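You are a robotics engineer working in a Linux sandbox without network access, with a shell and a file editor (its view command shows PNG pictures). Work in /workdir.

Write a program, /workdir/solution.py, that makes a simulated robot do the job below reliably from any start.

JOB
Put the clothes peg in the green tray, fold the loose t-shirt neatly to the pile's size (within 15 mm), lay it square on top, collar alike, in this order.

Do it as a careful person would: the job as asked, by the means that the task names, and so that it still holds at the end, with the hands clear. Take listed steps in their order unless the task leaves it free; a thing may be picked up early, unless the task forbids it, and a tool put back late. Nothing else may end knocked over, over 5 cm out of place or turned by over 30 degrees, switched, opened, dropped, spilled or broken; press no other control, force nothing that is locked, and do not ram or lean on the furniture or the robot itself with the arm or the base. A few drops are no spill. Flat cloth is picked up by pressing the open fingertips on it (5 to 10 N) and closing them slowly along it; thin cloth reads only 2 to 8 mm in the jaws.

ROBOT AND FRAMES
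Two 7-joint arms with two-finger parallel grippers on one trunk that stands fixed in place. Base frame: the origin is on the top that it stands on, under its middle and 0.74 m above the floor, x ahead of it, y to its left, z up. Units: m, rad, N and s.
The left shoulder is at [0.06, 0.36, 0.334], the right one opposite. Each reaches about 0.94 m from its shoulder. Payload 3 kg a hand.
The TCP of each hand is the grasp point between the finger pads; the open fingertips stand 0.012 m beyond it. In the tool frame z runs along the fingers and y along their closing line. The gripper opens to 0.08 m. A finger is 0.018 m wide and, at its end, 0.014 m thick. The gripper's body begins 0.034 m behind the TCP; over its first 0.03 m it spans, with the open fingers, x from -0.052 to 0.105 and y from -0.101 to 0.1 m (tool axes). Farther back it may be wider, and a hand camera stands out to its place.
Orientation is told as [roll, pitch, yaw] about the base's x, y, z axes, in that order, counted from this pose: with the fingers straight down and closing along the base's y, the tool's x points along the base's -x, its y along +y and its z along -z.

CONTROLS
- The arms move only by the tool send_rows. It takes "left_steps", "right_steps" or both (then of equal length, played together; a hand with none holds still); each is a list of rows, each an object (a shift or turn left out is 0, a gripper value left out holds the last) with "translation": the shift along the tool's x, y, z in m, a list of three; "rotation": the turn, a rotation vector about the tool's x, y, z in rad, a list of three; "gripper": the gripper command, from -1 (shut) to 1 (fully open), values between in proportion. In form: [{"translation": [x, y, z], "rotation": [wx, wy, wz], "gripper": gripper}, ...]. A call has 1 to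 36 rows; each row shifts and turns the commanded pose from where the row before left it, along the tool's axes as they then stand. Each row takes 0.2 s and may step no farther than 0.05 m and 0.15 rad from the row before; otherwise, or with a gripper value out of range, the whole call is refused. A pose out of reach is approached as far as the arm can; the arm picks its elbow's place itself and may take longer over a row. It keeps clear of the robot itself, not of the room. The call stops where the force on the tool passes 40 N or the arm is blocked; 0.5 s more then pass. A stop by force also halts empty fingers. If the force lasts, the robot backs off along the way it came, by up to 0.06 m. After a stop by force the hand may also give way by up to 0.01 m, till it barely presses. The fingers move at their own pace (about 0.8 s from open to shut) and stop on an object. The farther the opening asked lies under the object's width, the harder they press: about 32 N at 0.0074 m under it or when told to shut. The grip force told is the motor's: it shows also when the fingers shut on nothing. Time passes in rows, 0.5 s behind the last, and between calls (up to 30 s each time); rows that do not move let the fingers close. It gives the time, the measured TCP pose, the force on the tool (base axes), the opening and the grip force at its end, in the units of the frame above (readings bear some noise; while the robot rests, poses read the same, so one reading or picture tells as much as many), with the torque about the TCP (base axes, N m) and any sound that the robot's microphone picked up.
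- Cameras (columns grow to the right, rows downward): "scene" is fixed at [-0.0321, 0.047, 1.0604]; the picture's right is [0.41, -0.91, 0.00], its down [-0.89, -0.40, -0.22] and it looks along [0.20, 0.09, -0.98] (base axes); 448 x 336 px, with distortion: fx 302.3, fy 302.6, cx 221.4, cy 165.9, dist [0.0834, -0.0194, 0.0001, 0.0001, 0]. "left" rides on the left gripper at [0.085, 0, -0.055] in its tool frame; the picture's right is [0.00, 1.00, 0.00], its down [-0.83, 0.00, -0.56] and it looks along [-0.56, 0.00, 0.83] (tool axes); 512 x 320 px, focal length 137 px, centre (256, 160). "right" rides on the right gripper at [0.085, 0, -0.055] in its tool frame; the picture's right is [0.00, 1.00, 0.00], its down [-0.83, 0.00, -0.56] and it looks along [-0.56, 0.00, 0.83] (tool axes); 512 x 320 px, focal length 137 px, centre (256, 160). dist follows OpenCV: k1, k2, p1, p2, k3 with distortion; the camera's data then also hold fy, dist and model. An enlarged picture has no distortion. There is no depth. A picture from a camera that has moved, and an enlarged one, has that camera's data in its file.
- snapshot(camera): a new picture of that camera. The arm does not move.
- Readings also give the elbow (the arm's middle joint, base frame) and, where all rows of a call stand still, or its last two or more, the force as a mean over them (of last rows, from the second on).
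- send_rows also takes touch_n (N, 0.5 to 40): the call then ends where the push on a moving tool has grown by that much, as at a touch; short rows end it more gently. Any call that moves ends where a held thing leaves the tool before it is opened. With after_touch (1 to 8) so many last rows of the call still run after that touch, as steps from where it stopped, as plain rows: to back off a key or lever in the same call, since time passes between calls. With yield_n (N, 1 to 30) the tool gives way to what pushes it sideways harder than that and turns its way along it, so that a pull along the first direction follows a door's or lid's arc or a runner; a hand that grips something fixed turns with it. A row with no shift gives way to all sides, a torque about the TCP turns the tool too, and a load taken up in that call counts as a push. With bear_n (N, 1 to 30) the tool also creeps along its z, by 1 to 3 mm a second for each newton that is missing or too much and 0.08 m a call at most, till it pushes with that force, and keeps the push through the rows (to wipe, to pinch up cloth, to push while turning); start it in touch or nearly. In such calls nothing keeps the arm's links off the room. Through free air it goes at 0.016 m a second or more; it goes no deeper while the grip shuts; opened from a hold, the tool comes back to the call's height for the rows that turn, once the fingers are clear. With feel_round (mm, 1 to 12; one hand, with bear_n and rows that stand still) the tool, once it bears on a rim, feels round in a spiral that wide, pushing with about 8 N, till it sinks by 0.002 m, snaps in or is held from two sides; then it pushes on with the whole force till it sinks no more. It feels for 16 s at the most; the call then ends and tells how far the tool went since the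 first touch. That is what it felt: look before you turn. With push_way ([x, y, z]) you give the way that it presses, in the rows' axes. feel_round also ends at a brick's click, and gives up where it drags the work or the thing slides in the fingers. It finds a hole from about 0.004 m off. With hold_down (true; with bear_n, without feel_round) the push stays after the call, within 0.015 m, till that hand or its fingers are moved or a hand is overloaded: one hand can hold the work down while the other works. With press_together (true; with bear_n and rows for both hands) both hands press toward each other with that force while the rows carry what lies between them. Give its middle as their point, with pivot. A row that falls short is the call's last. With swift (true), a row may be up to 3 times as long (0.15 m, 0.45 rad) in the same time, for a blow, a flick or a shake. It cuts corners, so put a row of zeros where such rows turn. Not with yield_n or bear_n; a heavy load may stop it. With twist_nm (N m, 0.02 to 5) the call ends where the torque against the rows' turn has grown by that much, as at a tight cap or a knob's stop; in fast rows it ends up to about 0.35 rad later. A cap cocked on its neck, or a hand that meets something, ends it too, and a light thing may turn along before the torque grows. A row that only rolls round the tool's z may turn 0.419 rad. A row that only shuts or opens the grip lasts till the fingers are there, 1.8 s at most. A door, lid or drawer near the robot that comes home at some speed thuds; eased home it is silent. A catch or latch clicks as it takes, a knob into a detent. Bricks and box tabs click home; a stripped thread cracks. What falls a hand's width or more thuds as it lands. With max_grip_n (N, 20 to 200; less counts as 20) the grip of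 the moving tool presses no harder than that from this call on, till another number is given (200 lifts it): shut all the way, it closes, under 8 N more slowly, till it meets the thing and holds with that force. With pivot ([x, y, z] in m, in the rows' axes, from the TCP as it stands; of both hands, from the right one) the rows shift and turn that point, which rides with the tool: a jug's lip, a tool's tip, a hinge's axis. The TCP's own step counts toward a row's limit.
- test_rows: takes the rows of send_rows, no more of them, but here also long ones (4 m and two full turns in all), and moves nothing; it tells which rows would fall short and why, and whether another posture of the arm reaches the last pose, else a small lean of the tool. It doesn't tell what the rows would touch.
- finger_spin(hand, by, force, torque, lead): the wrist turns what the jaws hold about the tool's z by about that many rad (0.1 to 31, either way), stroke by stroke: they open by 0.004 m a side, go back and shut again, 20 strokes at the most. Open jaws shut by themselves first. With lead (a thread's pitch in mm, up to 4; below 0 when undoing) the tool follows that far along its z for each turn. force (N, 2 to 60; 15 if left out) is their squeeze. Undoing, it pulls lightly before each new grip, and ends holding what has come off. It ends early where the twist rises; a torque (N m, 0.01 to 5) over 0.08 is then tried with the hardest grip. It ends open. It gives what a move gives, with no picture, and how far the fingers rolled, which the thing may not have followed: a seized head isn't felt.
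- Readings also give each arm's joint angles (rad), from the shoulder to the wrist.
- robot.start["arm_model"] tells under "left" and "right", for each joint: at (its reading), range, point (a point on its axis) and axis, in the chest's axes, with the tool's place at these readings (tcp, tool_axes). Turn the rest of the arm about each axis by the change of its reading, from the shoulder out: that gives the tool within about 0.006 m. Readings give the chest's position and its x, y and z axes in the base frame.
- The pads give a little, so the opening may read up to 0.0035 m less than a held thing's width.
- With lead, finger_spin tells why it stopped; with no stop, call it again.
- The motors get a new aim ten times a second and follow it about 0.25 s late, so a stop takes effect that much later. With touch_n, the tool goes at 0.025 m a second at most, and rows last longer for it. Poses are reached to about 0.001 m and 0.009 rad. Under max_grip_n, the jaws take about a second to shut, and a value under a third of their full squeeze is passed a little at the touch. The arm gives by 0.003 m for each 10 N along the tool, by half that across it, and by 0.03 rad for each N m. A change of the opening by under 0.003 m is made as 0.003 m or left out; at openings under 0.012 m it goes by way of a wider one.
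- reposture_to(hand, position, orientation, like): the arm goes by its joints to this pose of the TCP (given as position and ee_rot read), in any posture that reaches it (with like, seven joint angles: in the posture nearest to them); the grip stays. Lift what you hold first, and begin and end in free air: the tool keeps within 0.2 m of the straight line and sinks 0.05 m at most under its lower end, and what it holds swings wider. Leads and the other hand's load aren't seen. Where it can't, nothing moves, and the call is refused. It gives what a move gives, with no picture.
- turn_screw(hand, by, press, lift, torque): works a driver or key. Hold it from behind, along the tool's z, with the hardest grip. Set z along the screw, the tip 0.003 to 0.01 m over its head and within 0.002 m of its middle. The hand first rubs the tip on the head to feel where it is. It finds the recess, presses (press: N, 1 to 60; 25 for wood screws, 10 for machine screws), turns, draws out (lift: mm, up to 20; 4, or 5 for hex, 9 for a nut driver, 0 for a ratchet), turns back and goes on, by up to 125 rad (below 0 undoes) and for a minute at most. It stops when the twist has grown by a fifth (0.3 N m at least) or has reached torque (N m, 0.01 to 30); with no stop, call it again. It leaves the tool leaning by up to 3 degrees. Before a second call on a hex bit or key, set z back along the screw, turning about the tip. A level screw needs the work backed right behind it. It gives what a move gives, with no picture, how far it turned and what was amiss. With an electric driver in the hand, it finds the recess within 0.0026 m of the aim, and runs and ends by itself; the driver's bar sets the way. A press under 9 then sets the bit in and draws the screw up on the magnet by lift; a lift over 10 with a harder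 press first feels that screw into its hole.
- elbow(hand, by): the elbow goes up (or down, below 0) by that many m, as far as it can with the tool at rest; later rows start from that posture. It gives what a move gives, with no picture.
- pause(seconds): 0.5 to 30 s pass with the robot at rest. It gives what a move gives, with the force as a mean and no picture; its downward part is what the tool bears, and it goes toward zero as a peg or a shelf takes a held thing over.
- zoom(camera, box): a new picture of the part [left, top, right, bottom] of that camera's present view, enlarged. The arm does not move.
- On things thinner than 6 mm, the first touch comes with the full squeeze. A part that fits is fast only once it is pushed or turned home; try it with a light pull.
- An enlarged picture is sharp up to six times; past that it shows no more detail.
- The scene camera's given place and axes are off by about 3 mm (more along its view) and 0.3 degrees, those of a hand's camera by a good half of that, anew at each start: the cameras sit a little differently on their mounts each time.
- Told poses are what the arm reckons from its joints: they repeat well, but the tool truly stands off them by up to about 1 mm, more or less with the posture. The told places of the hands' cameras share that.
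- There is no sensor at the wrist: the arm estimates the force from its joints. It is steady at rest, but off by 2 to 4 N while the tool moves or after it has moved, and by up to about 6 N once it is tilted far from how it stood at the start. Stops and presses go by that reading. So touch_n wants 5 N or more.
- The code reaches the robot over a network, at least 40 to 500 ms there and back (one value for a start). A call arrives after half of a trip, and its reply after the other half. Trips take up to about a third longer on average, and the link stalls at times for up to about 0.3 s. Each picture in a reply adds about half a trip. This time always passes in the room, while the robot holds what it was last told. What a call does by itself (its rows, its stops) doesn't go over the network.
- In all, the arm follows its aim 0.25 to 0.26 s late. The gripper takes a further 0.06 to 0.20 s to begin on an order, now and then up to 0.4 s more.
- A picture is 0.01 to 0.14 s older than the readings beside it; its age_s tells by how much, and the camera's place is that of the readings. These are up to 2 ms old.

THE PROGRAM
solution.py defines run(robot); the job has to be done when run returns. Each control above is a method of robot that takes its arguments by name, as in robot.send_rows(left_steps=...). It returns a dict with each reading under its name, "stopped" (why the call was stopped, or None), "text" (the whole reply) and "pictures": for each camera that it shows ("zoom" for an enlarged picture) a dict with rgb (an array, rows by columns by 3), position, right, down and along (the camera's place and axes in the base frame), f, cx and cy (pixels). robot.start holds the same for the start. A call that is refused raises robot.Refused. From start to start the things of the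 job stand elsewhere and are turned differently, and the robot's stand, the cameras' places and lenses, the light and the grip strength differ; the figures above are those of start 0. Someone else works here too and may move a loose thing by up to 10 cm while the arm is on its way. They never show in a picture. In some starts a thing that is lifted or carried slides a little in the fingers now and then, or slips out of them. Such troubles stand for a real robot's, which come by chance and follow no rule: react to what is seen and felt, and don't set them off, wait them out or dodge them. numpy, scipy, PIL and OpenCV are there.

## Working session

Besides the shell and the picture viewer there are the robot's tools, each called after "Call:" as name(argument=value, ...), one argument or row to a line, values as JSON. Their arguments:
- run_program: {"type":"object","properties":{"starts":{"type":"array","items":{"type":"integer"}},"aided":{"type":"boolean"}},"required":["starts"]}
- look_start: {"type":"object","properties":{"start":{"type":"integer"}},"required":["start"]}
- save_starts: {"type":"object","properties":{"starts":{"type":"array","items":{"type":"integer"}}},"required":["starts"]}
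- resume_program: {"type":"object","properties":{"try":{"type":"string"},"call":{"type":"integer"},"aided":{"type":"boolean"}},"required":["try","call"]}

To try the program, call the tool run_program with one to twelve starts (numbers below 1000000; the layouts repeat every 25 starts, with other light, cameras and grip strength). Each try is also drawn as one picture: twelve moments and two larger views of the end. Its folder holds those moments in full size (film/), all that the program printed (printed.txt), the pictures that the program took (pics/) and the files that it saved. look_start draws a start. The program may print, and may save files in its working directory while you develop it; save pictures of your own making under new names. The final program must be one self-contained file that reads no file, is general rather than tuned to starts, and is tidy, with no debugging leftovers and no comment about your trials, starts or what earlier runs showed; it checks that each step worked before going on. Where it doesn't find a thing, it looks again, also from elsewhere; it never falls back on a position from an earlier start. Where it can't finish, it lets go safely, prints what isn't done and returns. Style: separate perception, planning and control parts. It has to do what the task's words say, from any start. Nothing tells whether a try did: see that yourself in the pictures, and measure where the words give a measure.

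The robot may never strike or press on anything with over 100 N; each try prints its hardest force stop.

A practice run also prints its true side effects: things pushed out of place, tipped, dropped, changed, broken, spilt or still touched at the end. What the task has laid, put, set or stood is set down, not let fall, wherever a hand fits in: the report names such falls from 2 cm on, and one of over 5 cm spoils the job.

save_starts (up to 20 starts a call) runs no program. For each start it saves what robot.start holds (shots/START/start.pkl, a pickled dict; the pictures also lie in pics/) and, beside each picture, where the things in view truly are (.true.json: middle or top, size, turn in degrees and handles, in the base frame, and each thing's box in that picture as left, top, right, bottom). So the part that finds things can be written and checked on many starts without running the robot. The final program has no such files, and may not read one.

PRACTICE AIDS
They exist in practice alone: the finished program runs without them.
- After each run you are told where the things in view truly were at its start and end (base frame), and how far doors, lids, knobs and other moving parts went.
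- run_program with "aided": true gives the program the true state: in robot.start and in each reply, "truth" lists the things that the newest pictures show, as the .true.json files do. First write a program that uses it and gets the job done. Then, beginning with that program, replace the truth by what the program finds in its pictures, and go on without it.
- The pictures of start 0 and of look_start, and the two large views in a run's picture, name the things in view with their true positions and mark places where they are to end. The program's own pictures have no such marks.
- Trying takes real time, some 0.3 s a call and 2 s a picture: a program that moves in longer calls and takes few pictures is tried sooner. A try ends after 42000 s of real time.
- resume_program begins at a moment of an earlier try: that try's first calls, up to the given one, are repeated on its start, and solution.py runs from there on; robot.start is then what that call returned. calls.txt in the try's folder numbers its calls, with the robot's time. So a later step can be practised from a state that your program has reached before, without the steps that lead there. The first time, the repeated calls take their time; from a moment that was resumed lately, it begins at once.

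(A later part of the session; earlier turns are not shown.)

```bash
cd /workdir && cat src/50_plan.py
```

```text
# ================================================================ planning: the room and where things can go

SHIRT_EDGE = np.array([(0, 0.159), (0.08, 0.159), (0.16, 0.159), (0.25, 0.2), (0.33, 0.24), (0.385, 0.15), (0.41, 0.09),
                       (0.43, 0.04), (0, 0.055), (0.12, 0.06), (0.22, 0.1), (0.32, 0.06), (0.32, 0.15)])
SPREAD_EDGE = np.array([(0, 0.16), (0.08, 0.16), (0.16, 0.17), (0.25, 0.21), (0.33, 0.24), (0.36, 0.15), (0.38, 0.05),
                        (0, 0.055), (0.12, 0.06), (0.22, 0.1)])
HEM_INSET, SIDE_INSET = 0.010, 0.017
SPREAD_SPAN, SPREAD_DEPTH, HANG_DRAG = 0.45, 0.33, 0.32


def both_sides(points):
    return np.r_[points, points * [1, -1]]


def area_points(box, spacing=0.04):
    grid = np.meshgrid(*[np.linspace(-s / 2, s / 2, math.ceil(s / spacing) + 1) for s in box.size])
    return box.world(np.stack(grid, -1).reshape(-1, 2))


def moved(box, centre):
    return Box(centre, box.angle, box.size, box.height)


class Room:
    """The table and what stands on it. The wall runs behind the long edge that is farther from the pile."""

    def __init__(self, table, pile, tray, others):
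        if table.size[1] > table.size[0]:
            table = Box(table.centre, table.angle + math.pi / 2, table.size[::-1])
        if table.local(pile.centre)[1] > 0:
            table = Box(table.centre, table.angle + math.pi, table.size)
        self.table, self.pile, self.pile_home, self.tray, self.others = table, pile, pile, tray, others

    def things(self):
        return [self.pile, self.tray, *self.others]

    def level(self, point):
        return max([thing.height for thing in self.things() if thing.gap(point) < 0.02], default=0.0)

    def wall_gap(self, points):
        """Distance from the wall, which is set back a little over the table's length."""
        local = self.table.local(points)
        inside = self.table.size[0] / 2 - 0.03 - np.abs(local[..., 0])
        before = self.table.size[1] / 2 - 0.015 - local[..., 1]
        jamb = np.hypot(np.maximum(inside, 0), np.maximum(before, 0)) + np.minimum(np.maximum(inside, before), 0)
        return np.minimum(before + 0.095, jamb)

    def fixed_gap(self, points):
        """Distance from everything on the table but the pile."""
        gaps = [dist(points, base) - BASE_RADIUS for base in SHOULDER.values()] + [dist(points, POST_FOOT) - POST_RADIUS]
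        return np.min(gaps + [thing.gap(points) for thing in [self.tray, *self.others]], 0)

    def ease(self, hand, points):
        """A rule of thumb for how far (m) points lie inside the area in which a hand can pinch."""
        reach = dist(points, SHOULDER[hand])
        return np.min([reach - 0.2, 0.8 - reach, dist(points, SHOULDER[OTHER[hand]]) - 0.2, dist(points, POST_FOOT) - 0.125,
                       self.wall_gap(points) - 0.11, points[..., 0] - 0.04, *[t.gap(points) - 0.08 for t in self.others]], 0)

    def pair_ease(self, left, right):
        """The same for both hands at once, whose arms must not cross."""
        gaps, sides = [], []
        for point, start, end in ((left, SHOULDER["right"], right), (right, SHOULDER["left"], left)):
            arm = end - start
            share = np.clip(((point - start) * arm).sum(-1) / (arm * arm).sum(-1), 0, 1)
            gaps.append(dist(point, start + share[..., None] * arm))
            sides.append((left_of(arm) * (point - start)).sum(-1))
        apart = np.where((sides[0] < 0) & (sides[1] > 0), -1, 1) * np.minimum(*gaps)
        return np.min([self.ease("left", left), self.ease("right", right), (apart - 0.03) / 2], 0)

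    def stacking_side(self):
        """On which side of the shirt's axis the left hand has to be to lay it on the pile."""
        return 1 if direction(self.pile_home.angle - math.pi / 2)[1] > 0 else -1


class Placements:
    """All ways to put a frame on the table before the robot, thinned out by one demand after another."""

    def __init__(self, room, step, turn):
        grid = np.meshgrid(np.arange(0.04, 0.72, step), np.arange(-0.5, 0.5, step), np.radians(np.arange(0, 360, turn)))
        self.room, self.origin, self.angle = room, np.stack(grid[:2], -1).reshape(-1, 2), grid[2].ravel()
        self.least, self.total = np.full(len(self.angle), 1.0), np.zeros(len(self.angle))
        self.demand(-room.table.gap(self.origin))

    def at(self, along, across):
        way = direction(self.angle)
        return self.origin + along * way + across * left_of(way)

    def demand(self, margin):
        self.least, self.total = np.minimum(self.least, margin), self.total + np.minimum(margin, 0.06)
        self.keep(self.least >= min(-0.025, self.least.max() - 0.02))

    def keep(self, chosen):
        self.origin, self.angle, self.least, self.total = (a[chosen] for a in (self.origin, self.angle, self.least, self.total))

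    def pair(self, along, across):
        """Ease with the left hand at that place and the right hand at its mirror image."""
        return self.room.pair_ease(self.at(along, across), self.at(along, -across))

    def clear(self, points, with_pile):
        """Demands that points lie free of other things."""
        self.keep(np.argsort(-self.score())[:6000])
        cover = np.stack([self.at(*point) for point in points], 1)
        self.demand(self.room.fixed_gap(cover).min(1) + 0.005)
        if with_pile:
            self.demand(self.room.pile.gap(np.stack([self.at(*point) for point in points], 1)).min(1))

    def score(self):
        return self.least + 0.007 * self.total

    def best(self, count=1):
        """The best frames that differ from each other, each with its least margin."""
        score, chosen = self.score(), []
        while len(chosen) < count and score.max() > -1:
            i = score.argmax()
            chosen.append((Box(self.origin[i], self.angle[i], (0, 0)), self.least[i]))
            score[dist(self.origin, self.origin[i]) + 0.2 * np.abs(wrap(self.angle - self.angle[i])) < 0.035] = -1
        return chosen


def flat_places(room, side, with_pile=True):
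    """Where the shirt can be laid by its hem, the left hand on the given side, and then be folded and taken away."""
    places, corner = Placements(room, 0.0125, 5), BODY_WIDTH / 2 - 0.01
    places.demand(places.pair(0.017, side * corner))
    places.demand(places.pair(0.4, side * corner) + 0.03)
    places.demand(places.pair(0.22, room.stacking_side() * 0.08))
    for sign in (1, -1):
        for point in ((0.017, sign * corner), (0.3, sign * 0.205), (0.385, sign * 0.074)):
            places.demand(-room.table.gap(places.at(*point)))
        ends = [(places.at(0.017, sign * a), places.at(0.3, sign * b)) for a, b in ((corner, 0.205), (0.04, -0.015))]
        places.demand(np.max([np.min([room.pair_ease(*two[::order]) for two in ends], 0) for order in (1, -1)], 0))
    places.demand(np.max([np.minimum(places.pair(0.385, s * 0.074), places.pair(0.04, s * 0.074)) for s in (1, -1)], 0))
    places.clear(both_sides(SHIRT_EDGE), with_pile)
    return places


def swap_places(room, side):
    """Where the shirt can be laid by its hem so that the hands can change corners."""
    places, corner = Placements(room, 0.02, 10), BODY_WIDTH / 2 - 0.01
    for sign in (1, -1):
        places.demand(places.pair(0.017, sign * corner))
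        places.demand(-room.table.gap(places.at(0, sign * corner)) - 0.01)
        places.demand(0.03 - room.table.gap(places.at(0.35, sign * corner)))
    places.demand(places.pair(0.4, side * corner) + 0.03)
    places.clear(both_sides(SHIRT_EDGE * [1, 0.85]), True)
    return places


def spread_places(room, with_pile=True):
    """Where the shirt can be laid by two far corners so that its trailing end can be taken up next."""
    places = Placements(room, 0.02, 10)
    side = lambda: np.sign(direction(places.angle)[:, :1] + 1e-6)
    places.demand(places.pair(SPREAD_DEPTH, side() * SPREAD_SPAN / 2) + 0.01)
    places.demand(places.pair(0.02, side() * 0.15))
    places.demand(places.pair(-0.05, side() * SPREAD_SPAN / 2) + 0.045)
    for sign in (1, -1):
        places.demand(-room.table.gap(places.at(0, sign * 0.16)) - 0.01)
        places.demand(-room.table.gap(places.at(SPREAD_DEPTH, sign * SPREAD_SPAN / 2)) - 0.005)
    places.clear(both_sides(SPREAD_EDGE), with_pile)
    return places


def hang_places(room, holder, near):
    """Where one hand can let the shirt's lowest point touch down and draw it out, for the other hand to take."""
    places = Placements(room, 0.02, 10)
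    places.demand(room.ease(holder, places.origin) - 0.01)
    for tail in ((0.0, 0.0), (0.1, 0.04), (0.1, -0.04)):
        hands = {holder: places.at(HANG_DRAG, 0), OTHER[holder]: places.at(*tail)}
        places.demand(room.pair_ease(**hands))
        places.demand(-room.table.gap(places.at(*tail)) - 0.04)
    towards = unit(SHOULDER[holder] - SHOULDER[OTHER[holder]])
    places.demand(0.1 * direction(places.angle) @ towards - 0.01)
    places.clear(both_sides(np.array([(-0.05, 0.04), (0.03, 0.09), (0.11, 0.1), (0.2, 0.1)])), True)
    places.least = np.minimum(places.least, 0.05) - 0.05 * dist(places.at(0.19, 0), near)
    return places


# ================================================================ planning: sliding the pile

MOST_SLANT, FINGER_REACH = 0.45, 0.009


def pushed_side(pile, shift):
    """For shifts of the pile: the heading of the side that is pushed and the middle of the fingers, from its centre."""
    quarter = np.round(wrap(heading(shift) - pile.angle) / (math.pi / 2))
    angle, depth = pile.angle + quarter * math.pi / 2, pile.size[quarter.astype(int) % 2] / 2
    slant = wrap(heading(shift) - angle)
    way = direction(angle)
    return angle, slant, -(depth + FINGER_REACH)[..., None] * way - (0.7 * depth * np.tan(slant))[..., None] * left_of(way)


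def push_margin(room, starts, ends, cloth):
    """Room to spare (m) for straight pushes of the pile; cloth gives the distance of points from the loose shirt."""
    starts, ends = np.broadcast_arrays(starts, ends)
    angle, slant, contact = pushed_side(room.pile, ends - starts)
    way, body = direction(angle), area_points(moved(room.pile, (0, 0)), 0.06)
    fingers = np.stack([contact - 0.012 * way + across * left_of(way) for across in (-0.05, 0.05)], -2)
    gap = lambda points: np.minimum(room.fixed_gap(points), cloth(points) + 0.01).min(-1)
    at_rest = np.minimum(gap(starts[..., None, :] + body), 0.01)
    margins = [0.1 * (MOST_SLANT - np.abs(slant)), -room.table.gap(ends) - 0.105,
               np.max([np.min([np.minimum(room.ease(hand, at + contact), dist(at + contact, SHOULDER[hand]) - 0.29)
                               for at in (starts, ends)], 0) for hand in HANDS], 0)]
    for share in np.linspace(0, 1, 6):
        centres = (starts + share * (ends - starts))[..., None, :]
        margins += [gap(centres + body) - at_rest + 0.002, gap(centres + fingers) - 0.012]
    return np.where(dist(starts, ends) < 0.004, 1.0, np.min(margins, 0))


def pile_spots(room):
    grid = np.meshgrid(np.linspace(-0.3, 0.3, 31), np.linspace(-0.12, 0.12, 13))
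    return room.pile_home.centre + np.stack(grid, -1).reshape(-1, 2) @ turn_2d(room.table.angle).T


def push_ways(room, start, goal, cloth):
    """The stops of the shortest way, of one or two pushes, by which the pile gets from start to goal; or None."""
    if push_margin(room, start, goal, cloth) > 0:
        return [goal]
    offsets = np.stack(np.meshgrid(*[np.arange(-0.2, 0.201, 0.02)] * 2), -1).reshape(-1, 2)
    vias = (start + goal) / 2 + offsets @ turn_2d(room.pile.angle).T
    margin = np.minimum(push_margin(room, start, vias, cloth), push_margin(room, vias, goal, cloth))
    cost = dist(vias, start) + dist(vias, goal) - 4 * np.minimum(margin, 0.02) + 10 * (margin <= 0)
    return [vias[cost.argmin()], goal] if margin.max() > 0 else None


def parking_spot(room, cloth):
    """Where the pile leaves enough room to spread and fold the shirt, as near its home as can be."""
    spots, scores = pile_spots(room), []
    for places, edge in ((flat_places(room, room.stacking_side(), False), SHIRT_EDGE), (spread_places(room, False), SPREAD_EDGE)):
        places.keep(np.argsort(-places.least)[:250])
        cover = np.stack([places.at(*point) for point in both_sides(edge)], 1)
        scores.append([np.minimum(places.least, moved(room.pile, s).gap(cover).min(1) - 0.012).max() for s in spots])
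    away = dist(spots, room.pile.centre)
    worth = np.minimum(scores, 0.03).T @ [1, 0.5] - 0.02 * away - 0.004 * (away > 0.015)
    for spot in spots[np.argsort(-worth)[:60]]:
        if push_ways(room, room.pile.centre, spot, cloth) and push_ways(room, spot, room.pile_home.centre, no_cloth):
            return spot
    return room.pile.centre


def no_cloth(points):
    return np.ones(points.shape[:-1])


def stacking_spots(room, cloth):
    """Places for the pile at which both hands may reach over it and from which it can go home, the best first."""
    spots, home = pile_spots(room), room.pile_home.centre
    way = direction(room.pile.angle)
    aside = -room.stacking_side() * 0.08 * left_of(way)
    ease = np.min([room.pair_ease(spots + a * way + aside, spots + a * way - aside) for a in (0.1, -0.1)], 0)
    away = dist(spots, home)
    worth = np.minimum(ease, 0.0) - 0.25 * away + (away < 0.025) + (away < 0.005)
    for spot in spots[np.argsort(-worth)[:80]]:
        if push_ways(room, room.pile.centre, spot, cloth) and (dist(spot, home) < 0.03 or push_ways(room, spot, home, no_cloth)):
            yield spot


# ================================================================ planning: moves

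HOVER, PINCH_HEIGHT = 0.115, 0.015


class Move:
    """Waypoints of one hand or both from taking hold to letting go, how far each may be bent, and how to let go."""

    def __init__(self, paths, slack, step=0.035, release=0.02, wipe=(0.0, 0.0), twist=0.7, either_way=True):
        self.paths, self.slack = {hand: np.array(path) for hand, path in paths.items()}, list(slack)
        self.step, self.release, self.wipe, self.twist, self.either_way = step, release, np.array(wipe), twist, either_way

    def with_hover(self):
        """The paths with a waypoint in free air before and behind, where two hands keep well apart."""
        paths = {}
        for hand, path in self.paths.items():
            ends = path[[0, -1]] + [0, 0, HOVER, 0, 0, 0]
            if len(self.paths) == 2:
                apart = (path - self.paths[OTHER[hand]])[[0, -1], :2]
                ends[:, :2] += unit(apart) * np.maximum(0.26 - dist(apart, 0), 0)[:, None] / 2
            paths[hand] = np.vstack([ends[0], path, ends[1]])
        return paths, [LOW, *self.slack, LOW]


def bar(left, right, z):
    """The line between the two hands: its middle, height, heading from right to left, and half its length."""
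    return np.r_[(left + right) / 2, z, math.pi / 2 + wrap(heading(left - right) - math.pi / 2), dist(left, right) / 2]


def bar_in(frame, along, across, z):
    """The bar with the left hand at that place in a frame and the right hand at its mirror image."""
    return bar(frame.world([along, across]), frame.world([along, -across]), z)


def paths_of(bars):
    """Waypoints of both hands for a series of bars; the fingers close across the bar."""
    return {hand: [pose(b[:2] + sign * b[4] * direction(b[3]), b[2], b[3]) for b in bars]
            for hand, sign in zip(HANDS, (1, -1))}


def lift_to(start, goal, lean=(0.0, 0.0)):
    """Bars that rise from start to the height of goal and turn over to it."""
    first = start + np.r_[lean, 0.5 * (goal[2] - start[2]), 0, 0]
    top = np.r_[0.75 * first[:2] + 0.25 * goal[:2], goal[2], start[3], (start[4] + goal[4]) / 2]
    legs = math.ceil(abs(goal[3] - start[3]) / 0.5 + 1e-6)
    return [first, *np.linspace(top, goal, legs + 1)]


def pinch_pose(corner, inset=0.018, z=PINCH_HEIGHT, turn=0.0):
    return pose(corner.point + inset * corner.inward, z, heading(corner.inward) + turn)


def hang_move(hand, grip, frame):
    """Lifts the shirt by one point till it hangs free, then draws it out on the table with its lowest point last."""
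    yaw = grip[5] + wrap(frame.angle - grip[5], math.pi)
    stops = [(0.0, 0.58), (0.0, 0.52), (HANG_DRAG, 0.22)]
    path = [grip, raised(grip, 0.3)] + [pose(frame.world([along, 0]), z, yaw) for along, z in stops]
    return Move({hand: path}, [PINCHING, ALOFT, ALOFT, ALOFT, ALOFT], step=0.045)


def spread_move(grips, span, frame):
    """Draws two held points apart in the air and lays what hangs between them on the table."""
    across = np.sign(math.cos(frame.angle) + 1e-6) * min(span, SPREAD_SPAN) / 2
    stops = [(-0.06, 0.44), (-0.06, 0.33), (SPREAD_DEPTH - 0.05, 0.07), (SPREAD_DEPTH, 0.025)]
    lay = [bar_in(frame, along, across, z) for along, z in stops]
    start = bar(grips["left"][:2], grips["right"][:2], np.mean([grip[2] for grip in grips.values()]))
    lift = lift_to(start, lay[0])
    paths = {hand: np.array(path) for hand, path in paths_of([start, *lift, *lay[1:]]).items()}
    for hand, path in paths.items():
        twist = wrap(grips[hand][5] - start[3], math.pi)
        path[:, 5] += grips[hand][5] - start[3] - twist
        path[1, 5] += twist / 2
        path[0] = grips[hand]
    return Move(paths, [PINCHING] + [ALOFT] * (len(lift) + 1) + [LOW, SETTING_DOWN], step=0.04, release=0.035,
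                wipe=0.03 * direction(frame.angle))


def hem_move(left, right, inward, frame, side):
    """Lifts the shirt by the corners of its hem and lays it down collar first, with the hem at the frame's origin."""
    grips = [a + SIDE_INSET * unit(b - a) + HEM_INSET * inward for a, b in ((left, right), (right, left))]
    across = side * (BODY_WIDTH / 2 - SIDE_INSET)
    stops = [(0.445, 0.47), (0.435, 0.43), (0.085, 0.1), (0.0, 0.022)]
    lay = [bar_in(frame, 0.015 + along, across, z) for along, z in stops]
    start = bar(*grips, PINCH_HEIGHT)
    lift = lift_to(start, lay[0], 0.1 * inward)
    return Move(paths_of([start, *lift, *lay[1:]]), [PINCHING] + [ALOFT] * (len(lift) + 1) + [LOW, SETTING_DOWN],
                step=0.04, release=0.018, wipe=-0.035 * direction(frame.angle))


def fold_arc(grip, goal, yaw, z_start, z_end, steepness):
    rise = steepness * dist(grip, goal) / 2
    heights = [z_start, 0.02 + 0.6 * rise, 0.022 + rise, max(0.022 + 0.55 * rise, z_end + 0.01), z_end]
    return [pose(grip + share * (goal - grip), z, yaw) for share, z in zip((0, 0.15, 0.5, 0.85, 1), heights)]


def fold_moves(arcs, wipe):
    """A fold along two arcs, for either sharing of them between the hands."""
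    return [Move(dict(zip(HANDS, arcs[::order])), [PINCHING, LOW, LOW, LOW, SETTING_DOWN], step=0.03, wipe=wipe)
            for order in (1, -1)]


def side_fold_moves(shape, side, lines):
    """Folds one side with its sleeve over a line that lies that far across at the hem and at the sleeve."""
    sleeve = side * shape.edge(side, 0.29, 0.32).mean()
    along = 0.305 if sleeve > BODY_WIDTH / 2 + 0.02 else 0.33
    outer = side * min(side * shape.edge(side, along - 0.01, along + 0.01).mean() - 0.014, 0.205)
    hem = shape.edge(side, 0.015, 0.04).mean() - side * HEM_INSET
    grips = [(shape.end(-1, hem - side * 0.02, hem).mean() + SIDE_INSET, hem), (along, outer)]
    arcs = [fold_arc(shape.at(a, c), shape.at(a, 2 * line - c), shape.frame.angle, z_start, z_end, 0.85)
            for (a, c), line, z_start, z_end in zip(grips, lines, (PINCH_HEIGHT, 0.016), (0.028, 0.034))]
    return fold_moves(arcs, -side * 0.02 * left_of(direction(shape.frame.angle)))


def cross_fold_moves(shape, length):
    """Folds the collar's end of a strip over onto the hem's end, so that the upper part gets the given length."""
    neck = shape.neck()[0]
    along, line = neck - 0.045, neck - length
    upper, lower = ((shape.edge(1, *part).mean() + shape.edge(-1, *part).mean()) / 2
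                    for part in ((along - 0.1, along - 0.02), (0.02, 0.12)))
    arcs = [fold_arc(shape.at(along, upper + across), shape.at(2 * line - along, lower + across),
                     shape.frame.angle + math.pi / 2, 0.017, 0.042, 0.9) for across in (0.072, -0.072)]
    return fold_moves(arcs, -0.04 * direction(shape.frame.angle))


def bars_over(pile, across):
    onto = Box(pile.centre, pile.angle + math.pi, (0, 0))
    return [bar_in(onto, along, across, z) for along, z in ((-0.1, 0.32), (-0.085, 0.27), (0.02, 0.2), (pile.size[0] / 2 - 0.027, 0.075))]


def stack_move(shape, pile, side):
    """Lifts the folded shirt by its fold and lays it on the pile, collar first."""
    fold = np.median(shape.end(1, -0.07, 0.07))
    across = side * ((shape.edge(1, fold - 0.05, fold - 0.02) - shape.edge(-1, fold - 0.05, fold - 0.02)).mean() / 2 - 0.018)
    start, lay = bar_in(shape.frame, fold - 0.015, across, 0.018), bars_over(pile, across)
    lift = lift_to(start, lay[0], -0.06 * direction(shape.frame.angle))
    return Move(paths_of([start, *lift, *lay[1:]]), [PINCHING] + [LEANING] * (len(lift) + 3), step=0.03, release=0.025,
                twist=0.4)


def push_moves(pile, goal, turn, loaded):
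    """Slides the pile with the open fingers of either hand. Under a load, the hand leans back to clear it."""
    angle, _, contact = pushed_side(pile, goal - pile.centre)
    way, yaw = direction(angle), float(angle) + math.pi
    stops = [(pile.centre + contact - 0.014 * way, yaw), (goal + turn_2d(turn) @ contact, yaw + turn)]
    stops.append((stops[1][0] - 0.015 * way, yaw + turn))
    leans = (0.4,) if loaded else (0.0, 0.4)
    return [Move({hand: [pose(xy, 0.018, y, lean) for xy, y in stops]}, [(0.0, 0.1, 0.0)] * 3,
                 twist=0.0, either_way=not lean)
            for lean in leans for hand in sorted(HANDS, key=lambda hand: dist(SHOULDER[hand], goal))]


def peg_moves(planner, peg, tray):
    """Takes the peg across its middle and sets it down along the tray, leaning no more than the room demands."""
    options = []
    for hand, roll, pitch, turn, skew in itertools.product(HANDS, (0, 0.2, -0.2), np.linspace(-0.6, 0.6, 7),
                                                           np.add.outer((0, math.pi), (0, 0.3, -0.3, 0.55, -0.55)).ravel(),
                                                           (0, 0.4, -0.4)):
        z = 0.0145 + tip_rise(pitch) + 0.03 * abs(roll)
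        sweep = wrap(heading(tray.centre - SHOULDER[hand]) - heading(peg.centre - SHOULDER[hand]))
        yaw = peg.angle + turn
        end = yaw + sweep + wrap(tray.angle + skew - yaw - sweep, math.pi)
        path = [pose(peg.centre, z, yaw, pitch, roll), pose(peg.centre, 0.13, yaw, pitch, roll),
                pose(tray.centre, 0.2, end, pitch, roll), pose(tray.centre, z + 0.006, end, pitch, roll)]
        options.append((hand, path, 0.03 * abs(roll) + 0.012 * (abs(pitch) + abs(wrap(turn, math.pi)) + abs(skew))))
    worth = np.concatenate([np.minimum(planner.standing_spare(hand, [o[1][::3] for o in options if o[0] == hand]).min(-1), 0.02)
                            for hand in HANDS]) - [o[2] for o in options]
    return (Move({options[i][0]: options[i][1]}, [RIGID, LOW, LOW, (0.1, 0.15, 0.1)], step=0.045, release=0.028,
                 twist=0.0, either_way=False) for i in np.argsort(-worth))
```

```bash
cd /workdir && cat src/60_control.py
```

```text
# ================================================================ control

PINCH_OPENING, CLEAR_HEIGHT = 0.026, 0.2


class Hands:
    """Moves the two arms; every move is rehearsed first and checked afterwards."""

    def __init__(self, robot, planner):
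        self.robot, self.planner, self.reading = robot, planner, robot.start

    def call(self, control, **arguments):
        reply = getattr(self.robot, control)(**arguments)
        if "left_position" in reply:
            self.reading = reply
        return reply

    def joints(self, hands=HANDS):
        return {hand: np.array(self.reading[hand + "_joint angles"]) for hand in hands}

    def pose(self, hand):
        now = np.r_[self.reading[hand + "_position"], self.reading[hand + "_ee_rot"]]
        now[5] = self.planner.arms[hand].yaw_of(self.joints()[hand], now[5])
        return now

    def opening(self, hand):
        return self.reading[hand + "_gripper_width"]

    def force(self, hand):
        return np.array(self.reading[hand + "_force"])

    def holds(self, hand):
        return self.reading[hand + "_grasp_force"] > 4 and self.opening(hand) > 0.0007

    def play(self, paths, step=0.045, opening=None, **options):
        """Sends rows through the waypoints. Returns whether the hands got to the last one."""
        paths = {hand: np.vstack([self.pose(hand), path]) for hand, path in paths.items()}
        counts, rows = steps_needed(paths.values(), step, 0.105), {}
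        grip = {} if opening is None else {"gripper": 2 * opening / FULL_OPENING - 1}
        tracks = {hand: cut(path, counts) for hand, path in paths.items()}
        for hand, track in tracks.items():
            axes = tool_axes(track[:, 3:])
            shifts = np.einsum("nji,nj->ni", axes[:-1], np.diff(track[:, :3], axis=0))
            turns = Rotation.from_matrix(axes[:-1].swapaxes(1, 2) @ axes[1:]).as_rotvec()
            rows[hand] = [{"translation": s.tolist(), "rotation": t.tolist(), **grip} for s, t in zip(shifts, turns)]
        for first in range(0, counts.sum(), 36):
            last = min(first + 36, counts.sum())
            reply = self.call("send_rows", **{hand + "_steps": r[first:last] for hand, r in rows.items()}, **options)
            if reply["stopped"] or any(dist(self.pose(hand)[:3], tracks[hand][last, :3]) > 0.012 for hand in rows):
                return False
        return True

    def move(self, paths, slack, least=-0.02, **options):
        """Like play, after bending the hands' angles so that the arms stay clear."""
        paths = {hand: [self.pose(hand), *path] for hand, path in paths.items()}
        route, spare = self.planner.route(self.joints(), paths, [RIGID, *slack])
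        if spare < least:
            raise NoRoom("there is no room for the arms to make a move")
        return self.play({hand: path[1:] for hand, path in route.items()}, **options)

    def set_opening(self, hands, *openings):
        rows = [{"gripper": 2 * opening / FULL_OPENING - 1} for opening in openings]
        self.call("send_rows", **{hand + "_steps": rows for hand in hands})

    def swing(self, hand, posture):
        goal = self.planner.arms[hand].pose_at(posture)
        try:
            self.call("reposture_to", hand=hand, position=goal[:3].tolist(), orientation=wrap(goal[3:]).tolist(),
                      like=posture.tolist())
        except self.robot.Refused:
            return False
        return np.abs(self.joints()[hand] - posture).max() < 0.5 and dist(self.pose(hand)[:3], goal[:3]) < 0.02

    def go_to(self, goals):
        """Brings the arms into the given postures through free air, by another way where one is refused."""
        barred = []
        while len(barred) < 10:
            for hand, posture in self.planner.transit(self.joints(), goals, barred):
                before = np.concatenate(list(self.joints().values()))
                if not self.swing(hand, posture):
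                    barred.append((hand, before, posture))
                    break
            else:
                return
        raise NoRoom("the arms found no free way")

    def rise(self, hands=HANDS):
        low = [hand for hand in hands if self.pose(hand)[2] < CLEAR_HEIGHT - 0.03]
        if low:
            self.move({hand: [raised(self.pose(hand), CLEAR_HEIGHT)] for hand in low}, [LOW], least=-1.0)

    def picture(self, hand, spot, radius):
        """A sharp picture of a round part of the table from where the hand is."""
        wide = self.call("snapshot", camera=hand)["pictures"][hand]
        box = window(wide, spot, radius)
        return self.call("zoom", camera=hand, box=box)["pictures"]["zoom"] if box else wide

    def look(self, spot, radius, holder=None):
        """Brings a free hand over a spot, the other one out of the way unless it is the holder, and takes a picture."""
        free = [hand for hand in HANDS if hand != holder]
        staying = self.joints([holder] if holder else [])
        hand, posture = self.planner.viewpoint(spot, min(0.03 + 1.45 * radius, 0.48), free, staying)
        self.rise(free)
        self.go_to({**{other: self.planner.park(other, spot) for other in free}, hand: posture})
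        return self.picture(hand, spot, radius)

    def hover(self, route, idle):
        """Brings the hands to the first waypoints of a route and the idle arms to their postures."""
        self.rise(list(route) + [hand for hand in idle if not self.holds(hand)])
        self.go_to({**idle, **{hand: self.planner.arms[hand].posture(path[0]) for hand, path in route.items()}})
        for hand, path in route.items():
            path[:, 5] += 2 * math.pi * round((self.pose(hand)[5] - path[0, 5]) / (2 * math.pi))

    def descend(self, goals, opening, **options):
        return (self.play({hand: [raised(goal, goal[2] + 0.04)] for hand, goal in goals.items()}, opening=opening)
                and self.play({hand: [goal] for hand, goal in goals.items()}, step=0.015, **options))

    def shut(self, hands):
        """Closes the fingers slowly. Returns the hands that hold nothing."""
        openings = np.linspace(self.opening(hands[0]), 0, 5)[1:]
        rows = [{"translation": [0, 0, 1e-4], "gripper": 2 * opening / FULL_OPENING - 1} for opening in openings]
        self.call("send_rows", **{hand + "_steps": rows + [{"gripper": -1}] for hand in hands})
        return [hand for hand in hands if not self.holds(hand)]

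    def pinch(self, route):
        """Presses the open fingertips on the cloth at the route's second waypoints and closes them along it."""
        goals = {hand: raised(path[1], path[1, 2] + tip_rise(path[1, 4])) for hand, path in route.items()}
        if not self.descend(goals, PINCH_OPENING):
            raise Trouble("the fingers did not get down to the shirt")
        empty = self.shut(list(goals))
        if empty:
            self.play({hand: [raised(goals[hand], goals[hand][2] + 0.012)] for hand in empty})
            self.set_opening(empty, 0.042)
            self.play({hand: [raised(goals[hand], goals[hand][2] - 0.002)] for hand in empty}, step=0.008)
            if self.shut(empty):
                raise Trouble("the fingers got no hold of the shirt")

    def carry(self, paths, slack, step):
        if not self.move(paths, slack, step=step) or not all(self.holds(hand) for hand in paths):
            raise Trouble("what was carried did not get to its place")

    def let_go(self, move, route):
        """Opens a little, slides the fingers off what they held and lifts them to the route's last waypoints."""
        self.set_opening(list(route), move.release)
        wipe = np.r_[move.wipe, 0, 0, 0, 0]
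        if wipe.any():
            self.play({hand: [self.pose(hand) + wipe] for hand in route}, step=0.015)
        self.play({hand: [raised(self.pose(hand), self.pose(hand)[2] + 0.04), path[-1] + wipe] for hand, path in route.items()})

    def handle(self, moves, keep=False, **choice):
        """Makes one of the moves with the cloth, and lets go unless the cloth is to be kept. Returns the route."""
        move, route, idle = self.planner.choose(moves, **choice)
        self.hover(route, idle)
        self.pinch(route)
        if len(move.slack) > 1:
            self.carry({hand: path[2:-1] for hand, path in route.items()}, move.slack[1:], move.step)
        if not keep:
            self.let_go(move, route)
        return route

    def lay_held(self, move):
        """Goes on with a move whose hold has been taken already, and lets go."""
        paths, slack = move.with_hover()
        paths = {hand: path[1:] for hand, path in paths.items()}
        route, _ = self.planner.route(self.joints(), paths, [RIGID, *slack[2:]])
        self.carry({hand: path[1:-1] for hand, path in route.items()}, move.slack[1:], move.step)
        self.let_go(move, route)

    def push(self, moves):
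        _, route, idle = self.planner.choose(moves)
        self.hover(route, idle)
        if self.descend({hand: path[1] for hand, path in route.items()}, 0.075, touch_n=12):
            self.play({hand: path[2:-1] for hand, path in route.items()}, step=0.02)
        self.rise()

    def set_down(self, spot):
        """Lowers whatever the hands still hold, near a spot if it hangs high, then opens and lifts them."""
        holders = [hand for hand in HANDS if self.holds(hand)]
        for hand in HANDS:
            if hand not in holders:
                self.set_opening([hand], 0.035)
                self.rise([hand])
        high = [hand for hand in holders if self.pose(hand)[2] > 0.06]
        try:
            if len(high) == 1 and self.pose(high[0])[2] > 0.16:
                self.go_to({OTHER[high[0]]: self.planner.park(OTHER[high[0]], spot)})
                now = self.pose(high[0])
                self.move({high[0]: [pose(spot, now[2], now[5]), pose(spot, 0.1, now[5])]}, [ALOFT, ALOFT])
            if high:
                self.move({hand: [pose(self.pose(hand)[:2], self.planner.room.level(self.pose(hand)[:2]) + 0.035,
                                       self.pose(hand)[5])] for hand in high}, [LEANING])
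        except NoRoom:
            pass
        if holders:
            self.set_opening(holders, 0.035)
        self.rise()
```

```bash
cd /workdir && cat src/70_job.py dev/hooks.py
```

```text
# ================================================================ the job

class Job:
    def __init__(self, robot):
        chest = np.array(robot.start["chest position"])
        self.planner = ArmPlanner({hand: Arm(hand, robot.start["arm_model"][hand], chest) for hand in HANDS}, None)
        self.robot, self.hands = robot, Hands(robot, self.planner)
        self.undone = ["put the peg in the tray", "fold the t-shirt", "lay it on the pile"]
        self.shirt_spot = self.work_spot = None

    @property
    def room(self):
        return self.planner.room

    def do(self):
        self.survey()
        self.put_peg_in_tray()
        del self.undone[0]
        self.make_room()
        package = self.fold_shirt()
        del self.undone[0]
        self.stack(package)
        del self.undone[0]

    def attempt(self, step, *arguments):
        """Runs a step. If it goes wrong, sets down what is held and returns None."""
        try:
            return step(*arguments)
        except Trouble:
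            self.hands.set_down(self.work_spot)
            return None

    # ---------------------------------------------------------------- finding things

    def look_round(self):
        """Pictures to all sides, taken by rolling the wrists where they are."""
        pictures = []
        for roll in (1.3, -0.8, -2.9, -0.8):
            self.hands.play({hand: [self.hands.pose(hand) - [0, 0, 0, 0, 0, self.planner.arms[hand].sense * (roll - joints[6])]]
                             for hand, joints in self.hands.joints().items()})
            if len(pictures) < 6:
                pictures += [self.hands.call("snapshot", camera=hand)["pictures"][hand] for hand in HANDS]
        return pictures

    def search_spots(self):
        """Places from which the table in reach can be searched."""
        spots = area_points(Box(self.room.table.centre, self.room.table.angle, self.room.table.size - 0.4), 0.3)
        spots = spots[np.max([self.room.ease(hand, spots) for hand in HANDS], 0) > -0.05]
        return list(spots[np.argsort(dist(spots, (0.35, 0.0)))])

    def survey(self):
        pictures = list(self.robot.start["pictures"].values()) + self.look_round()
        further = None
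        while True:
            survey = Survey(pictures)
            table = survey.table()
            tray_spot, spots = survey.tray_spot(table), survey.cloth_spots(table)
            rough = Box(np.mean(spots or [WORK_AREA.centre], 0), 0.0, (0.2, 0.2), PILE_HEIGHT)
            self.planner.room = Room(table, rough, rough, [])
            if tray_spot is not None and len(spots) == 2 and self.identify(table, tray_spot, spots, pictures):
                return
            further = self.search_spots() if further is None else further
            if not further:
                raise Trouble("the tray, the pile and the loose t-shirt were not all found")
            pictures.append(self.hands.look(further.pop(0), 0.4))

    def identify(self, table, tray_spot, spots, pictures):
        """Looks closely at the tray and at the two patches of cloth, of which the squarer one is the pile."""
        pictures += [self.hands.look(spot, 0.26) for spot in (*spots, tray_spot)]
        tray = find_tray(pictures[-1], tray_spot)
        boxes = [find_pile(picture, spot) for picture, spot in zip(pictures[-3:], spots)]
        which = int(boxes[1][1] > boxes[0][1])
        pile, fill = boxes[which]
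        if tray is None or fill < 0.83:
            return False
        self.shirt_spot = spots[1 - which]
        known = [(tray.centre, 0.09), (pile.centre, 0.17), (self.shirt_spot, 0.17)]
        self.planner.room = Room(table, pile, tray, Survey(pictures).other_things(table, known))
        self.work_spot = spread_places(self.room, False).best()[0][0].world([0.16, 0])
        return True

    def see_shirt(self, radius=0.31, z=0.004):
        """The loose shirt, whole if that can be."""
        cloth, spots = None, [self.shirt_spot, *self.search_spots()]
        for tries in range(len(spots)):
            spot = cloth.centre if cloth else spots[tries]
            cloth = find_cloth(self.hands.look(spot, radius + 0.04 * tries), spot, self.room, z)
            if cloth and (cloth.whole or tries >= 2):
                self.shirt_spot = cloth.centre
                return cloth
        raise Trouble("the loose t-shirt was not found")

    def see_pile(self, spot, height=PILE_HEIGHT):
        """Finds the pile again, whose size and whose collar's end are known."""
        old = self.room.pile
        for radius in (0.22, 0.3, 0.36):
            box, fill = find_pile(self.hands.look(spot, radius), spot, height)
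            if fill > 0.75:
                self.room.pile = Box(box.centre, old.angle + wrap(box.angle - old.angle, math.pi / 2), old.size, old.height)
                return box
        raise Trouble("the pile was not found again")

    # ---------------------------------------------------------------- the peg

    def peg_in(self, picture, spot, size):
        free = lambda points: (np.minimum(self.room.fixed_gap(points), self.room.pile.gap(points)) > 0.005) & (
            self.room.table.gap(points) < -0.01)
        return find_peg(picture, around(spot, size), free)

    def peg_is_in_tray(self):
        picture = self.hands.look(self.room.tray.centre, 0.17)
        tray = self.room.tray = find_tray(picture, self.room.tray.centre) or self.room.tray
        peg = find_peg(picture, around(tray.centre, 0.25), lambda points: tray.gap(points) < -0.01, 0.004)
        return peg is not None and tray.gap(peg.corners()).max() < 0.004

    def put_peg_in_tray(self):
        for spot in 2 * [self.shirt_spot, self.work_spot, *self.search_spots()]:
            peg = self.peg_in(self.hands.look(spot, 0.36), spot, 0.75)
            if peg and self.attempt(self.carry_peg, peg) and self.peg_is_in_tray():
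                return
        if not self.peg_is_in_tray():
            raise Trouble("the peg was not found or could not be moved")

    def carry_peg(self, peg):
        hands = self.hands
        for _ in range(4):
            move, route, idle = self.planner.choose(peg_moves(self.planner, peg, self.room.tray), enough=0.004)
            (hand, path), aimed = next(iter(route.items())), peg
            hands.hover(route, idle)
            picture = hands.picture(hand, aimed.centre, 0.15)
            peg = self.peg_in(picture, aimed.centre, 0.14) or self.peg_in(picture, aimed.centre, 0.32)
            if peg is None:
                return False
            if dist(peg.centre, aimed.centre) < 0.012 and abs(wrap(peg.angle - aimed.angle, math.pi)) < 0.2:
                break
        path[:3, :2] += peg.centre - aimed.centre
        if not hands.descend({hand: path[1]}, 0.034, touch_n=12) or hands.shut([hand]) or hands.opening(hand) > 0.025:
            hands.set_opening([hand], 0.04)
            raise Trouble("the fingers got no hold of the peg")
        hands.carry({hand: path[2:4]}, [RIGID, LOW], move.step)
        old = self.room.tray
        self.room.tray = find_tray(hands.picture(hand, old.centre, 0.2), old.centre) or old
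        path[3:, :2] += self.room.tray.centre - old.centre
        path[3:, 5] += np.clip(wrap(self.room.tray.angle - old.angle, math.pi), -0.5, 0.5)
        hands.carry({hand: [raised(path[4], path[4, 2] + 0.04)]}, [RIGID], move.step)
        hands.play({hand: [path[4]]}, step=0.01, touch_n=6)
        hands.let_go(move, route)
        return True

    # ---------------------------------------------------------------- the pile

    def slide_pile(self, goal, cloth, load=0.0):
        """Pushes the pile to a place, looking after each push. Returns whether it is there."""
        for _ in range(6):
            pile = self.room.pile
            stops = dist(pile.centre, goal) > 0.015 and push_ways(self.room, pile.centre, goal, cloth)
            if not stops:
                break
            most = 1.5 * dist(pile.centre, stops[0])
            turn = np.clip(wrap(self.room.pile_home.angle - pile.angle), -most, most)
            self.room.pile = Box(pile.centre, pile.angle, pile.size)
            try:
                self.hands.push(push_moves(pile, stops[0], turn, load > 0))
            finally:
                self.room.pile = pile
            self.see_pile(stops[0], PILE_HEIGHT + load)
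        return dist(self.room.pile.centre, goal) < 0.03

    def make_room(self):
        cloth = self.see_shirt(0.26)
        outside = lambda points: -cloth.depth(points)
        self.slide_pile(parking_spot(self.room, outside), outside)

    # ---------------------------------------------------------------- spreading the shirt

    def hang_and_spread(self, cloth, tries):
        """Lets the shirt hang from a corner, takes its lowest point with the other hand and lays it out between them."""
        spread, _ = spread_places(self.room).best()[0]
        order = sorted(HANDS, key=lambda hand: -dist(SHOULDER[hand], self.room.pile_home.centre))
        frames = {hand: hang_places(self.room, hand, spread.centre).best()[0][0] for hand in order}
        corners = sorted(cloth.corners(2.7), key=lambda corner: 0.02 * corner.angle - dist(corner.point, cloth.centre))
        corners = corners[tries // 2 % len(corners):] + corners
        turns = (0.0, math.pi / 2)[::1 if tries % 2 == 0 else -1]
        moves = (hang_move(hand, pinch_pose(corner, turn=turn), frames[hand]) for corner in corners for hand in order
                 for turn in turns if self.room.ease(hand, corner.point) > -0.06)
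        holder, = self.hands.handle(moves, keep=True, enough=0.0)
        frame, taker = frames[holder], OTHER[holder]
        spot = frame.world([0.06, 0])
        tail = find_cloth(self.hands.look(spot, 0.19, holder), spot, self.room)
        if tail is None:
            raise Trouble("the t-shirt did not hang from the hand")
        held = self.hands.pose(holder)
        tip = tail_corner(tail, direction(frame.angle))
        moves = [Move({taker: [pinch_pose(tip, 0.014, turn=turn)]}, [PINCHING]) for turn in (0.0, math.pi / 2)]
        self.hands.handle(moves, keep=True, staying=self.hands.joints([holder]))
        span = dist(tip.point, held[:2]) + held[2] - 0.03
        move = spread_move({hand: self.hands.pose(hand) for hand in HANDS}, span, spread)
        self.hands.lay_held(move)
        self.shirt_spot = spread.world([0.2, 0])
        return [path[-1, :2] for path in move.paths.values()]

    def spread_by(self, corners):
        """Takes two corners of the lying shirt and lays it out between them."""
        places = spread_places(self.room).best(3)
        span = dist(corners[0].point, corners[1].point) + 0.02
        pairs = sorted(itertools.permutations(corners), key=lambda two: -self.room.pair_ease(two[0].point, two[1].point))
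        self.hands.handle(spread_move({hand: pinch_pose(corner, 0.014, turn=turn) for hand, corner in zip(HANDS, pairs[0])},
                                      span, frame) for turn in (0.0, math.pi / 2) for frame, _ in places)
        self.shirt_spot = places[0][0].world([0.2, 0])
        return True

    def lay_by_hem(self, hem, face_up):
        """Lays the shirt face down by its hem where it can be folded, or else where the hands can change corners."""
        inward, options = unit(left_of(hem[1] - hem[0])), []
        for (left, right), side in ((hem, 1), (hem[::-1], -1)):
            side = -side if face_up else side
            ease = self.room.pair_ease(left + 0.015 * unit(right - left), right + 0.015 * unit(left - right))
            options += [(min(ease + 0.03, margin), left, right, frame, side) for frame, margin in flat_places(self.room, side).best(3)]
        options = sorted([option for option in options if option[0] > -0.012], key=lambda option: -round(option[0], 2))
        final = bool(options)
        if not final:
            left, right = max((hem, hem[::-1]), key=lambda two: self.room.pair_ease(*two))
            options = sorted([(margin, left, right, frame, side) for side in (1, -1)
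                              for frame, margin in swap_places(self.room, side).best(2)], key=lambda option: -option[0])
        route = self.hands.handle(hem_move(left, right, inward, frame, side) for _, left, right, frame, side in options)
        self.shirt_spot = np.mean([path[[-5, -2], :2] for path in route.values()], (0, 1))
        return "laid" if final else "turned"

    def lay_flat(self):
        """Works the shirt till it lies flat and face down. Returns its shape."""
        state, hangs, by_hem, held = None, 0, 0, None
        for _ in range(16):
            cloth = self.see_shirt()
            hem = cloth.hem()
            if hem and state == "laid" and not cloth.shows_print:
                shape = spread_shape(cloth, hem)
                if lies_flat(shape, 0.012):
                    return shape
            if hem and by_hem < 4:
                by_hem, held = by_hem + 1, None
                state = self.attempt(self.lay_by_hem, hem, cloth.shows_print)
            elif held:
                state, held = self.attempt(self.spread_by, sleeve_tips(cloth, held)), None
            else:
                state, hangs, by_hem, held = None, hangs + 1, 0, self.attempt(self.hang_and_spread, cloth, hangs)
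        raise Trouble("the t-shirt could not be laid flat")

    # ---------------------------------------------------------------- folding and stacking

    def fold_shirt(self):
        length, width = self.room.pile.size
        shape = self.lay_flat()
        half = width / 2 - 0.002
        self.hands.handle(side_fold_moves(shape, 1, (half, half - 0.003)))
        shape = Shape(self.see_shirt(0.29), shape.frame.centre, shape.frame.angle)
        lines = [np.clip(shape.edge(1, *part).mean() - width + extra, -half - 0.012, -half + 0.012)
                 for part, extra in (((0.03, 0.15), 0.002), ((0.27, 0.36), 0.005))]
        self.hands.handle(side_fold_moves(shape, -1, lines))
        self.shirt_spot = shape.at(SHIRT_LENGTH / 2, 0)
        shape = Shape(self.see_shirt(0.26, 0.008), shape.frame.centre, shape.frame.angle).centred(0.03, 0.36)
        self.hands.handle(cross_fold_moves(shape, length + 0.004))
        self.shirt_spot = shape.at(0.09, 0)
        return Shape(self.see_shirt(0.2, 0.012), shape.frame.centre, shape.frame.angle).centred(0.04, 0.18)

    def stack(self, package):
        outside, side = lambda points: -package.cloth.depth(points), self.room.stacking_side()
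        parked, best = self.room.pile, (-1.0, None)
        for spot in itertools.islice(stacking_spots(self.room, outside), 25):
            self.room.pile = moved(parked, spot)
            spare = self.planner.route({}, paths_of(bars_over(self.room.pile, side * 0.078)), [LEANING] * 4, 0.4)[1]
            best = max(best, (spare, tuple(spot)))
            if spare > (0.004 if dist(spot, self.room.pile_home.centre) < 0.025 else 0.01):
                break
        self.room.pile = parked
        self.slide_pile(np.array(best[1]), outside)
        self.hands.handle([stack_move(package, self.room.pile, side)])
        self.see_pile(self.room.pile.centre, PILE_HEIGHT + 0.03)
        if dist(self.room.pile.centre, self.room.pile_home.centre) > 0.03:
            self.slide_pile(self.room.pile_home.centre, no_cloth, 0.03)

    def finish(self):
        if self.room:
            self.hands.set_down(self.work_spot)


def run(robot):
    job = Job(robot)
    try:
        job.do()
    except (Trouble, robot.Refused) as trouble:
        print(f"Not done: {', '.join(job.undone)} ({trouble}).")
    job.finish()


# ---- dev hooks
import os, sys, time, pickle, traceback, copy
LOG=open('log.txt','w'); CALLS=open('calllog.txt','w'); T0=time.time(); STATE={'n':0,'truth':None,'looks':[]}
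np.set_printoptions(precision=3,suppress=True,linewidth=200)
def startno(): return int(os.getcwd().split('start')[-1].split('_')[0])
def log(*a):
    for f in (LOG,CALLS): print(f"[{STATE['n']} {(time.time()-T0)/60:.0f}m]",*a,file=f,flush=True)
def truth_of(r,name):
    return [t for t in (r.get('truth') or []) if isinstance(t,dict) and t.get('name')==name]
class LogRobot:
    def __init__(s,r): s.r=r; s.start=r.start; s.Refused=r.Refused; s.t=time.process_time()
    def __getattr__(s,name):
        def call(**k):
            t=time.time(); cpu=time.process_time()-s.t
            try: r=getattr(s.r,name)(**k)
            except s.r.Refused as e:
                log(f'{name} REFUSED {str(e)[:200]}'); s.t=time.process_time(); raise
            STATE['n']+=1; s.t=time.process_time(); n=len(k.get('left_steps') or k.get('right_steps') or [])
            w=lambda *a:print(*a,file=CALLS,flush=True)
            w(f'#{STATE["n"]} {name} {k.get("hand") or k.get("camera") or n} cpu {cpu:.1f} real {time.time()-t:.1f}s t={r.get("time_s")}')
            if r.get('stopped'): log('STOPPED',name,r['stopped'])
            if 'left_position' in r:
                for h in HANDS:
                    if h==k.get('hand') or h+'_steps' in k: w(f'    {h} p={r.get(h+"_position")} rot={r.get(h+"_ee_rot")} F={r.get(h+"_force")} w={r.get(h+"_gripper_width")} g={r.get(h+"_grasp_force")} J={r[h+"_joint angles"]}')
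            extra=[l for l in r['text'].split('\n') if l and not l.startswith(('left_','right_','time_s','chest','left joints','right joints','taken','stops so far')) and 'times; it has' not in l]
            if extra: w('    TEXT',' | '.join(extra)[:400])
            for c in truth_of(r,'orange t-shirt')[:1]:
                STATE['truth']=c
                if name=='zoom': w('    TRUTH',c)
            return r
        return call
def brief(x):
    if isinstance(x,Box): return f'Box({x.centre},{math.degrees(x.angle):.0f},{x.size})'
    if isinstance(x,Cloth): return f'Cloth({x.centre},area {x.size:.3f},print {x.shows_print},whole {x.whole})'
    if isinstance(x,Shape): return f'Shape({brief(x.frame)})'
    if isinstance(x,Corner): return f'Corner({x.point},{x.angle:.1f})'
    if isinstance(x,(list,tuple)): return '('+','.join(map(brief,x[:4]))+')'
    if isinstance(x,dict) or callable(x) or isinstance(x,(Job,Hands,Room)) or hasattr(x,'__next__'): return ''
    if isinstance(x,Move): return 'Move'
    return f'{x:.3f}' if isinstance(x,float) else str(x)
def traced(f,enter=True):
    def g(*a,**k):
        if enter: log('>',f.__name__,*map(brief,a))
        try: r=f(*a,**k)
        except Trouble as e: log('!',f.__name__,e); raise
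        if r is not None or not enter: log('<',f.__name__,brief(r))
        return r
    return g
for _n in 'carry_peg slide_pile hang_and_spread spread_by lay_by_hem stack'.split(): setattr(Job,_n,traced(getattr(Job,_n)))
for _n in 'see_pile peg_is_in_tray peg_in lay_flat fold_shirt'.split(): setattr(Job,_n,traced(getattr(Job,_n),False))
Hands.set_down=traced(Hands.set_down); parking_spot=traced(parking_spot,False)
_find_cloth=find_cloth
def find_cloth(picture,spot,room,z=0.004):
    c=_find_cloth(picture,spot,room,z); job=STATE['job']
    STATE['looks'].append(dict(n=STATE['n'],spot=spot,z=z,truth=STATE['truth'],boxes={k:vars(getattr(room,k)).copy() for k in ('table','pile','pile_home','tray')},others=[vars(b) for b in room.others],work_spot=job.work_spot,stage=sys._getframe(2).f_code.co_name))
    pickle.dump(STATE['looks'],open('looks.pkl','wb')); log('cloth',brief(c),'hem',c and brief(c.hem()))
    return c
_flat=lies_flat
def lies_flat(s,t):
    r=_flat(s,t); log('flat?',r,brief(s),'neck',np.array(s.neck()),'sides',np.array([[sd*s.edge(sd,*p).mean() for p in ((0.03,0.1),(0.1,0.2),(0.27,0.34))] for sd in (1,-1)]).ravel()); return r
_route=ArmPlanner.route; _choose=ArmPlanner.choose
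def why(s,joints,route):
    sp=s.rehearse(joints,{h:cut(p[None],steps_needed(route.values(),0.07,0.35)) for h,p in route.items()})[0]
    names=['wall','foot','pole','obase','base','low','under','limit']
    for t,n in zip(s.room.things(),['pile','tray']+['sign']*9): names+=[n]*(1+(t.height>0.08))
    names=[h[0]+'.'+n for h in [h for h in joints if h not in route]+list(route) if h in route for n in names+['reach']]+['arms']
    at=np.cumsum(steps_needed(route.values(),0.07,0.35))
    return ' '.join(f'{names[i]}@{np.searchsorted(at,sp[:,i].argmin())+1}/{len(at)}:{sp[:,i].min():.3f}' for i in np.argsort(sp.min(0))[:2] if sp[:,i].min()<0.008)
def _r(s,joints,*a,**k):
    r=_route(s,joints,*a,**k); STATE.setdefault('sp',[]).append(round(r[1],3))
    if r[1]<0.008: print('    route',sys._getframe(1).f_code.co_name,why(s,joints,r[0]),file=CALLS)
    return r
def _c(s,*a,**k):
    STATE['sp']=[]
    try: r=_choose(s,*a,**k)
    except Trouble: log('choose FAILED',STATE['sp']); raise
    log('choose',STATE['sp'][-6:],len(STATE['sp']),{h:(p[1,:2].round(3).tolist(),p[-2,:2].round(3).tolist()) for h,p in r[1].items()}); return r
ArmPlanner.route=_r; ArmPlanner.choose=_c
_shut=Hands.shut
def _s(s,hands):
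    r=_shut(s,hands); log('shut',{h:s.opening(h) for h in hands}); return r
Hands.shut=_s
def restore(job,path,n):
    L=[l for l in pickle.load(open(path+'/looks.pkl','rb')) if l['n']<=n][-1]; b={k:Box(**v) for k,v in L['boxes'].items()}
    room=job.planner.room=Room(b['table'],b['pile_home'],b['tray'],[Box(**v) for v in L['others']]); room.pile=b['pile']
    job.work_spot=L['work_spot']; job.shirt_spot=L['spot']; STATE['n']=n
def run(robot):
    if 'arm_model' not in robot.start: robot.start['arm_model']=pickle.load(open(f'/workdir/shots/{startno()%25}/start.pkl','rb'))['arm_model']
    robot=LogRobot(robot); job=STATE['job']=Job(robot)
    try: experiment(job)
    except (Trouble,robot.Refused) as e: log('GAVE UP',e); print('Not done',job.undone,e)
    except Exception: log(traceback.format_exc()); print('CRASH'); return
    job.finish(); log('END')
def experiment(job): job.do()
_move=Hands.move
def _m(s,paths,slack,**k):
    try: return _move(s,paths,slack,**k)
    except NoRoom:
        P={h:np.array([s.pose(h),*p]) for h,p in paths.items()}; c=steps_needed(P.values(),0.07,0.35)
        sp=s.planner.rehearse(s.joints(),{h:cut(p[None],c) for h,p in P.items()})[0]; log('NOROOM',sp.min(0),sp.argmin(0),P); raise
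Hands.move=_m
_transit=ArmPlanner.transit
def _t(s,joints,goals,barred):
    try: return _transit(s,joints,goals,barred)
    except NoRoom:
        log('TRANSIT',{h:s.arms[h].pose_at(q) for h,q in joints.items()},{h:s.arms[h].pose_at(q) for h,q in goals.items()},len(barred)); pickle.dump((joints,goals),open('transit.pkl','wb')); raise
ArmPlanner.transit=_t
```

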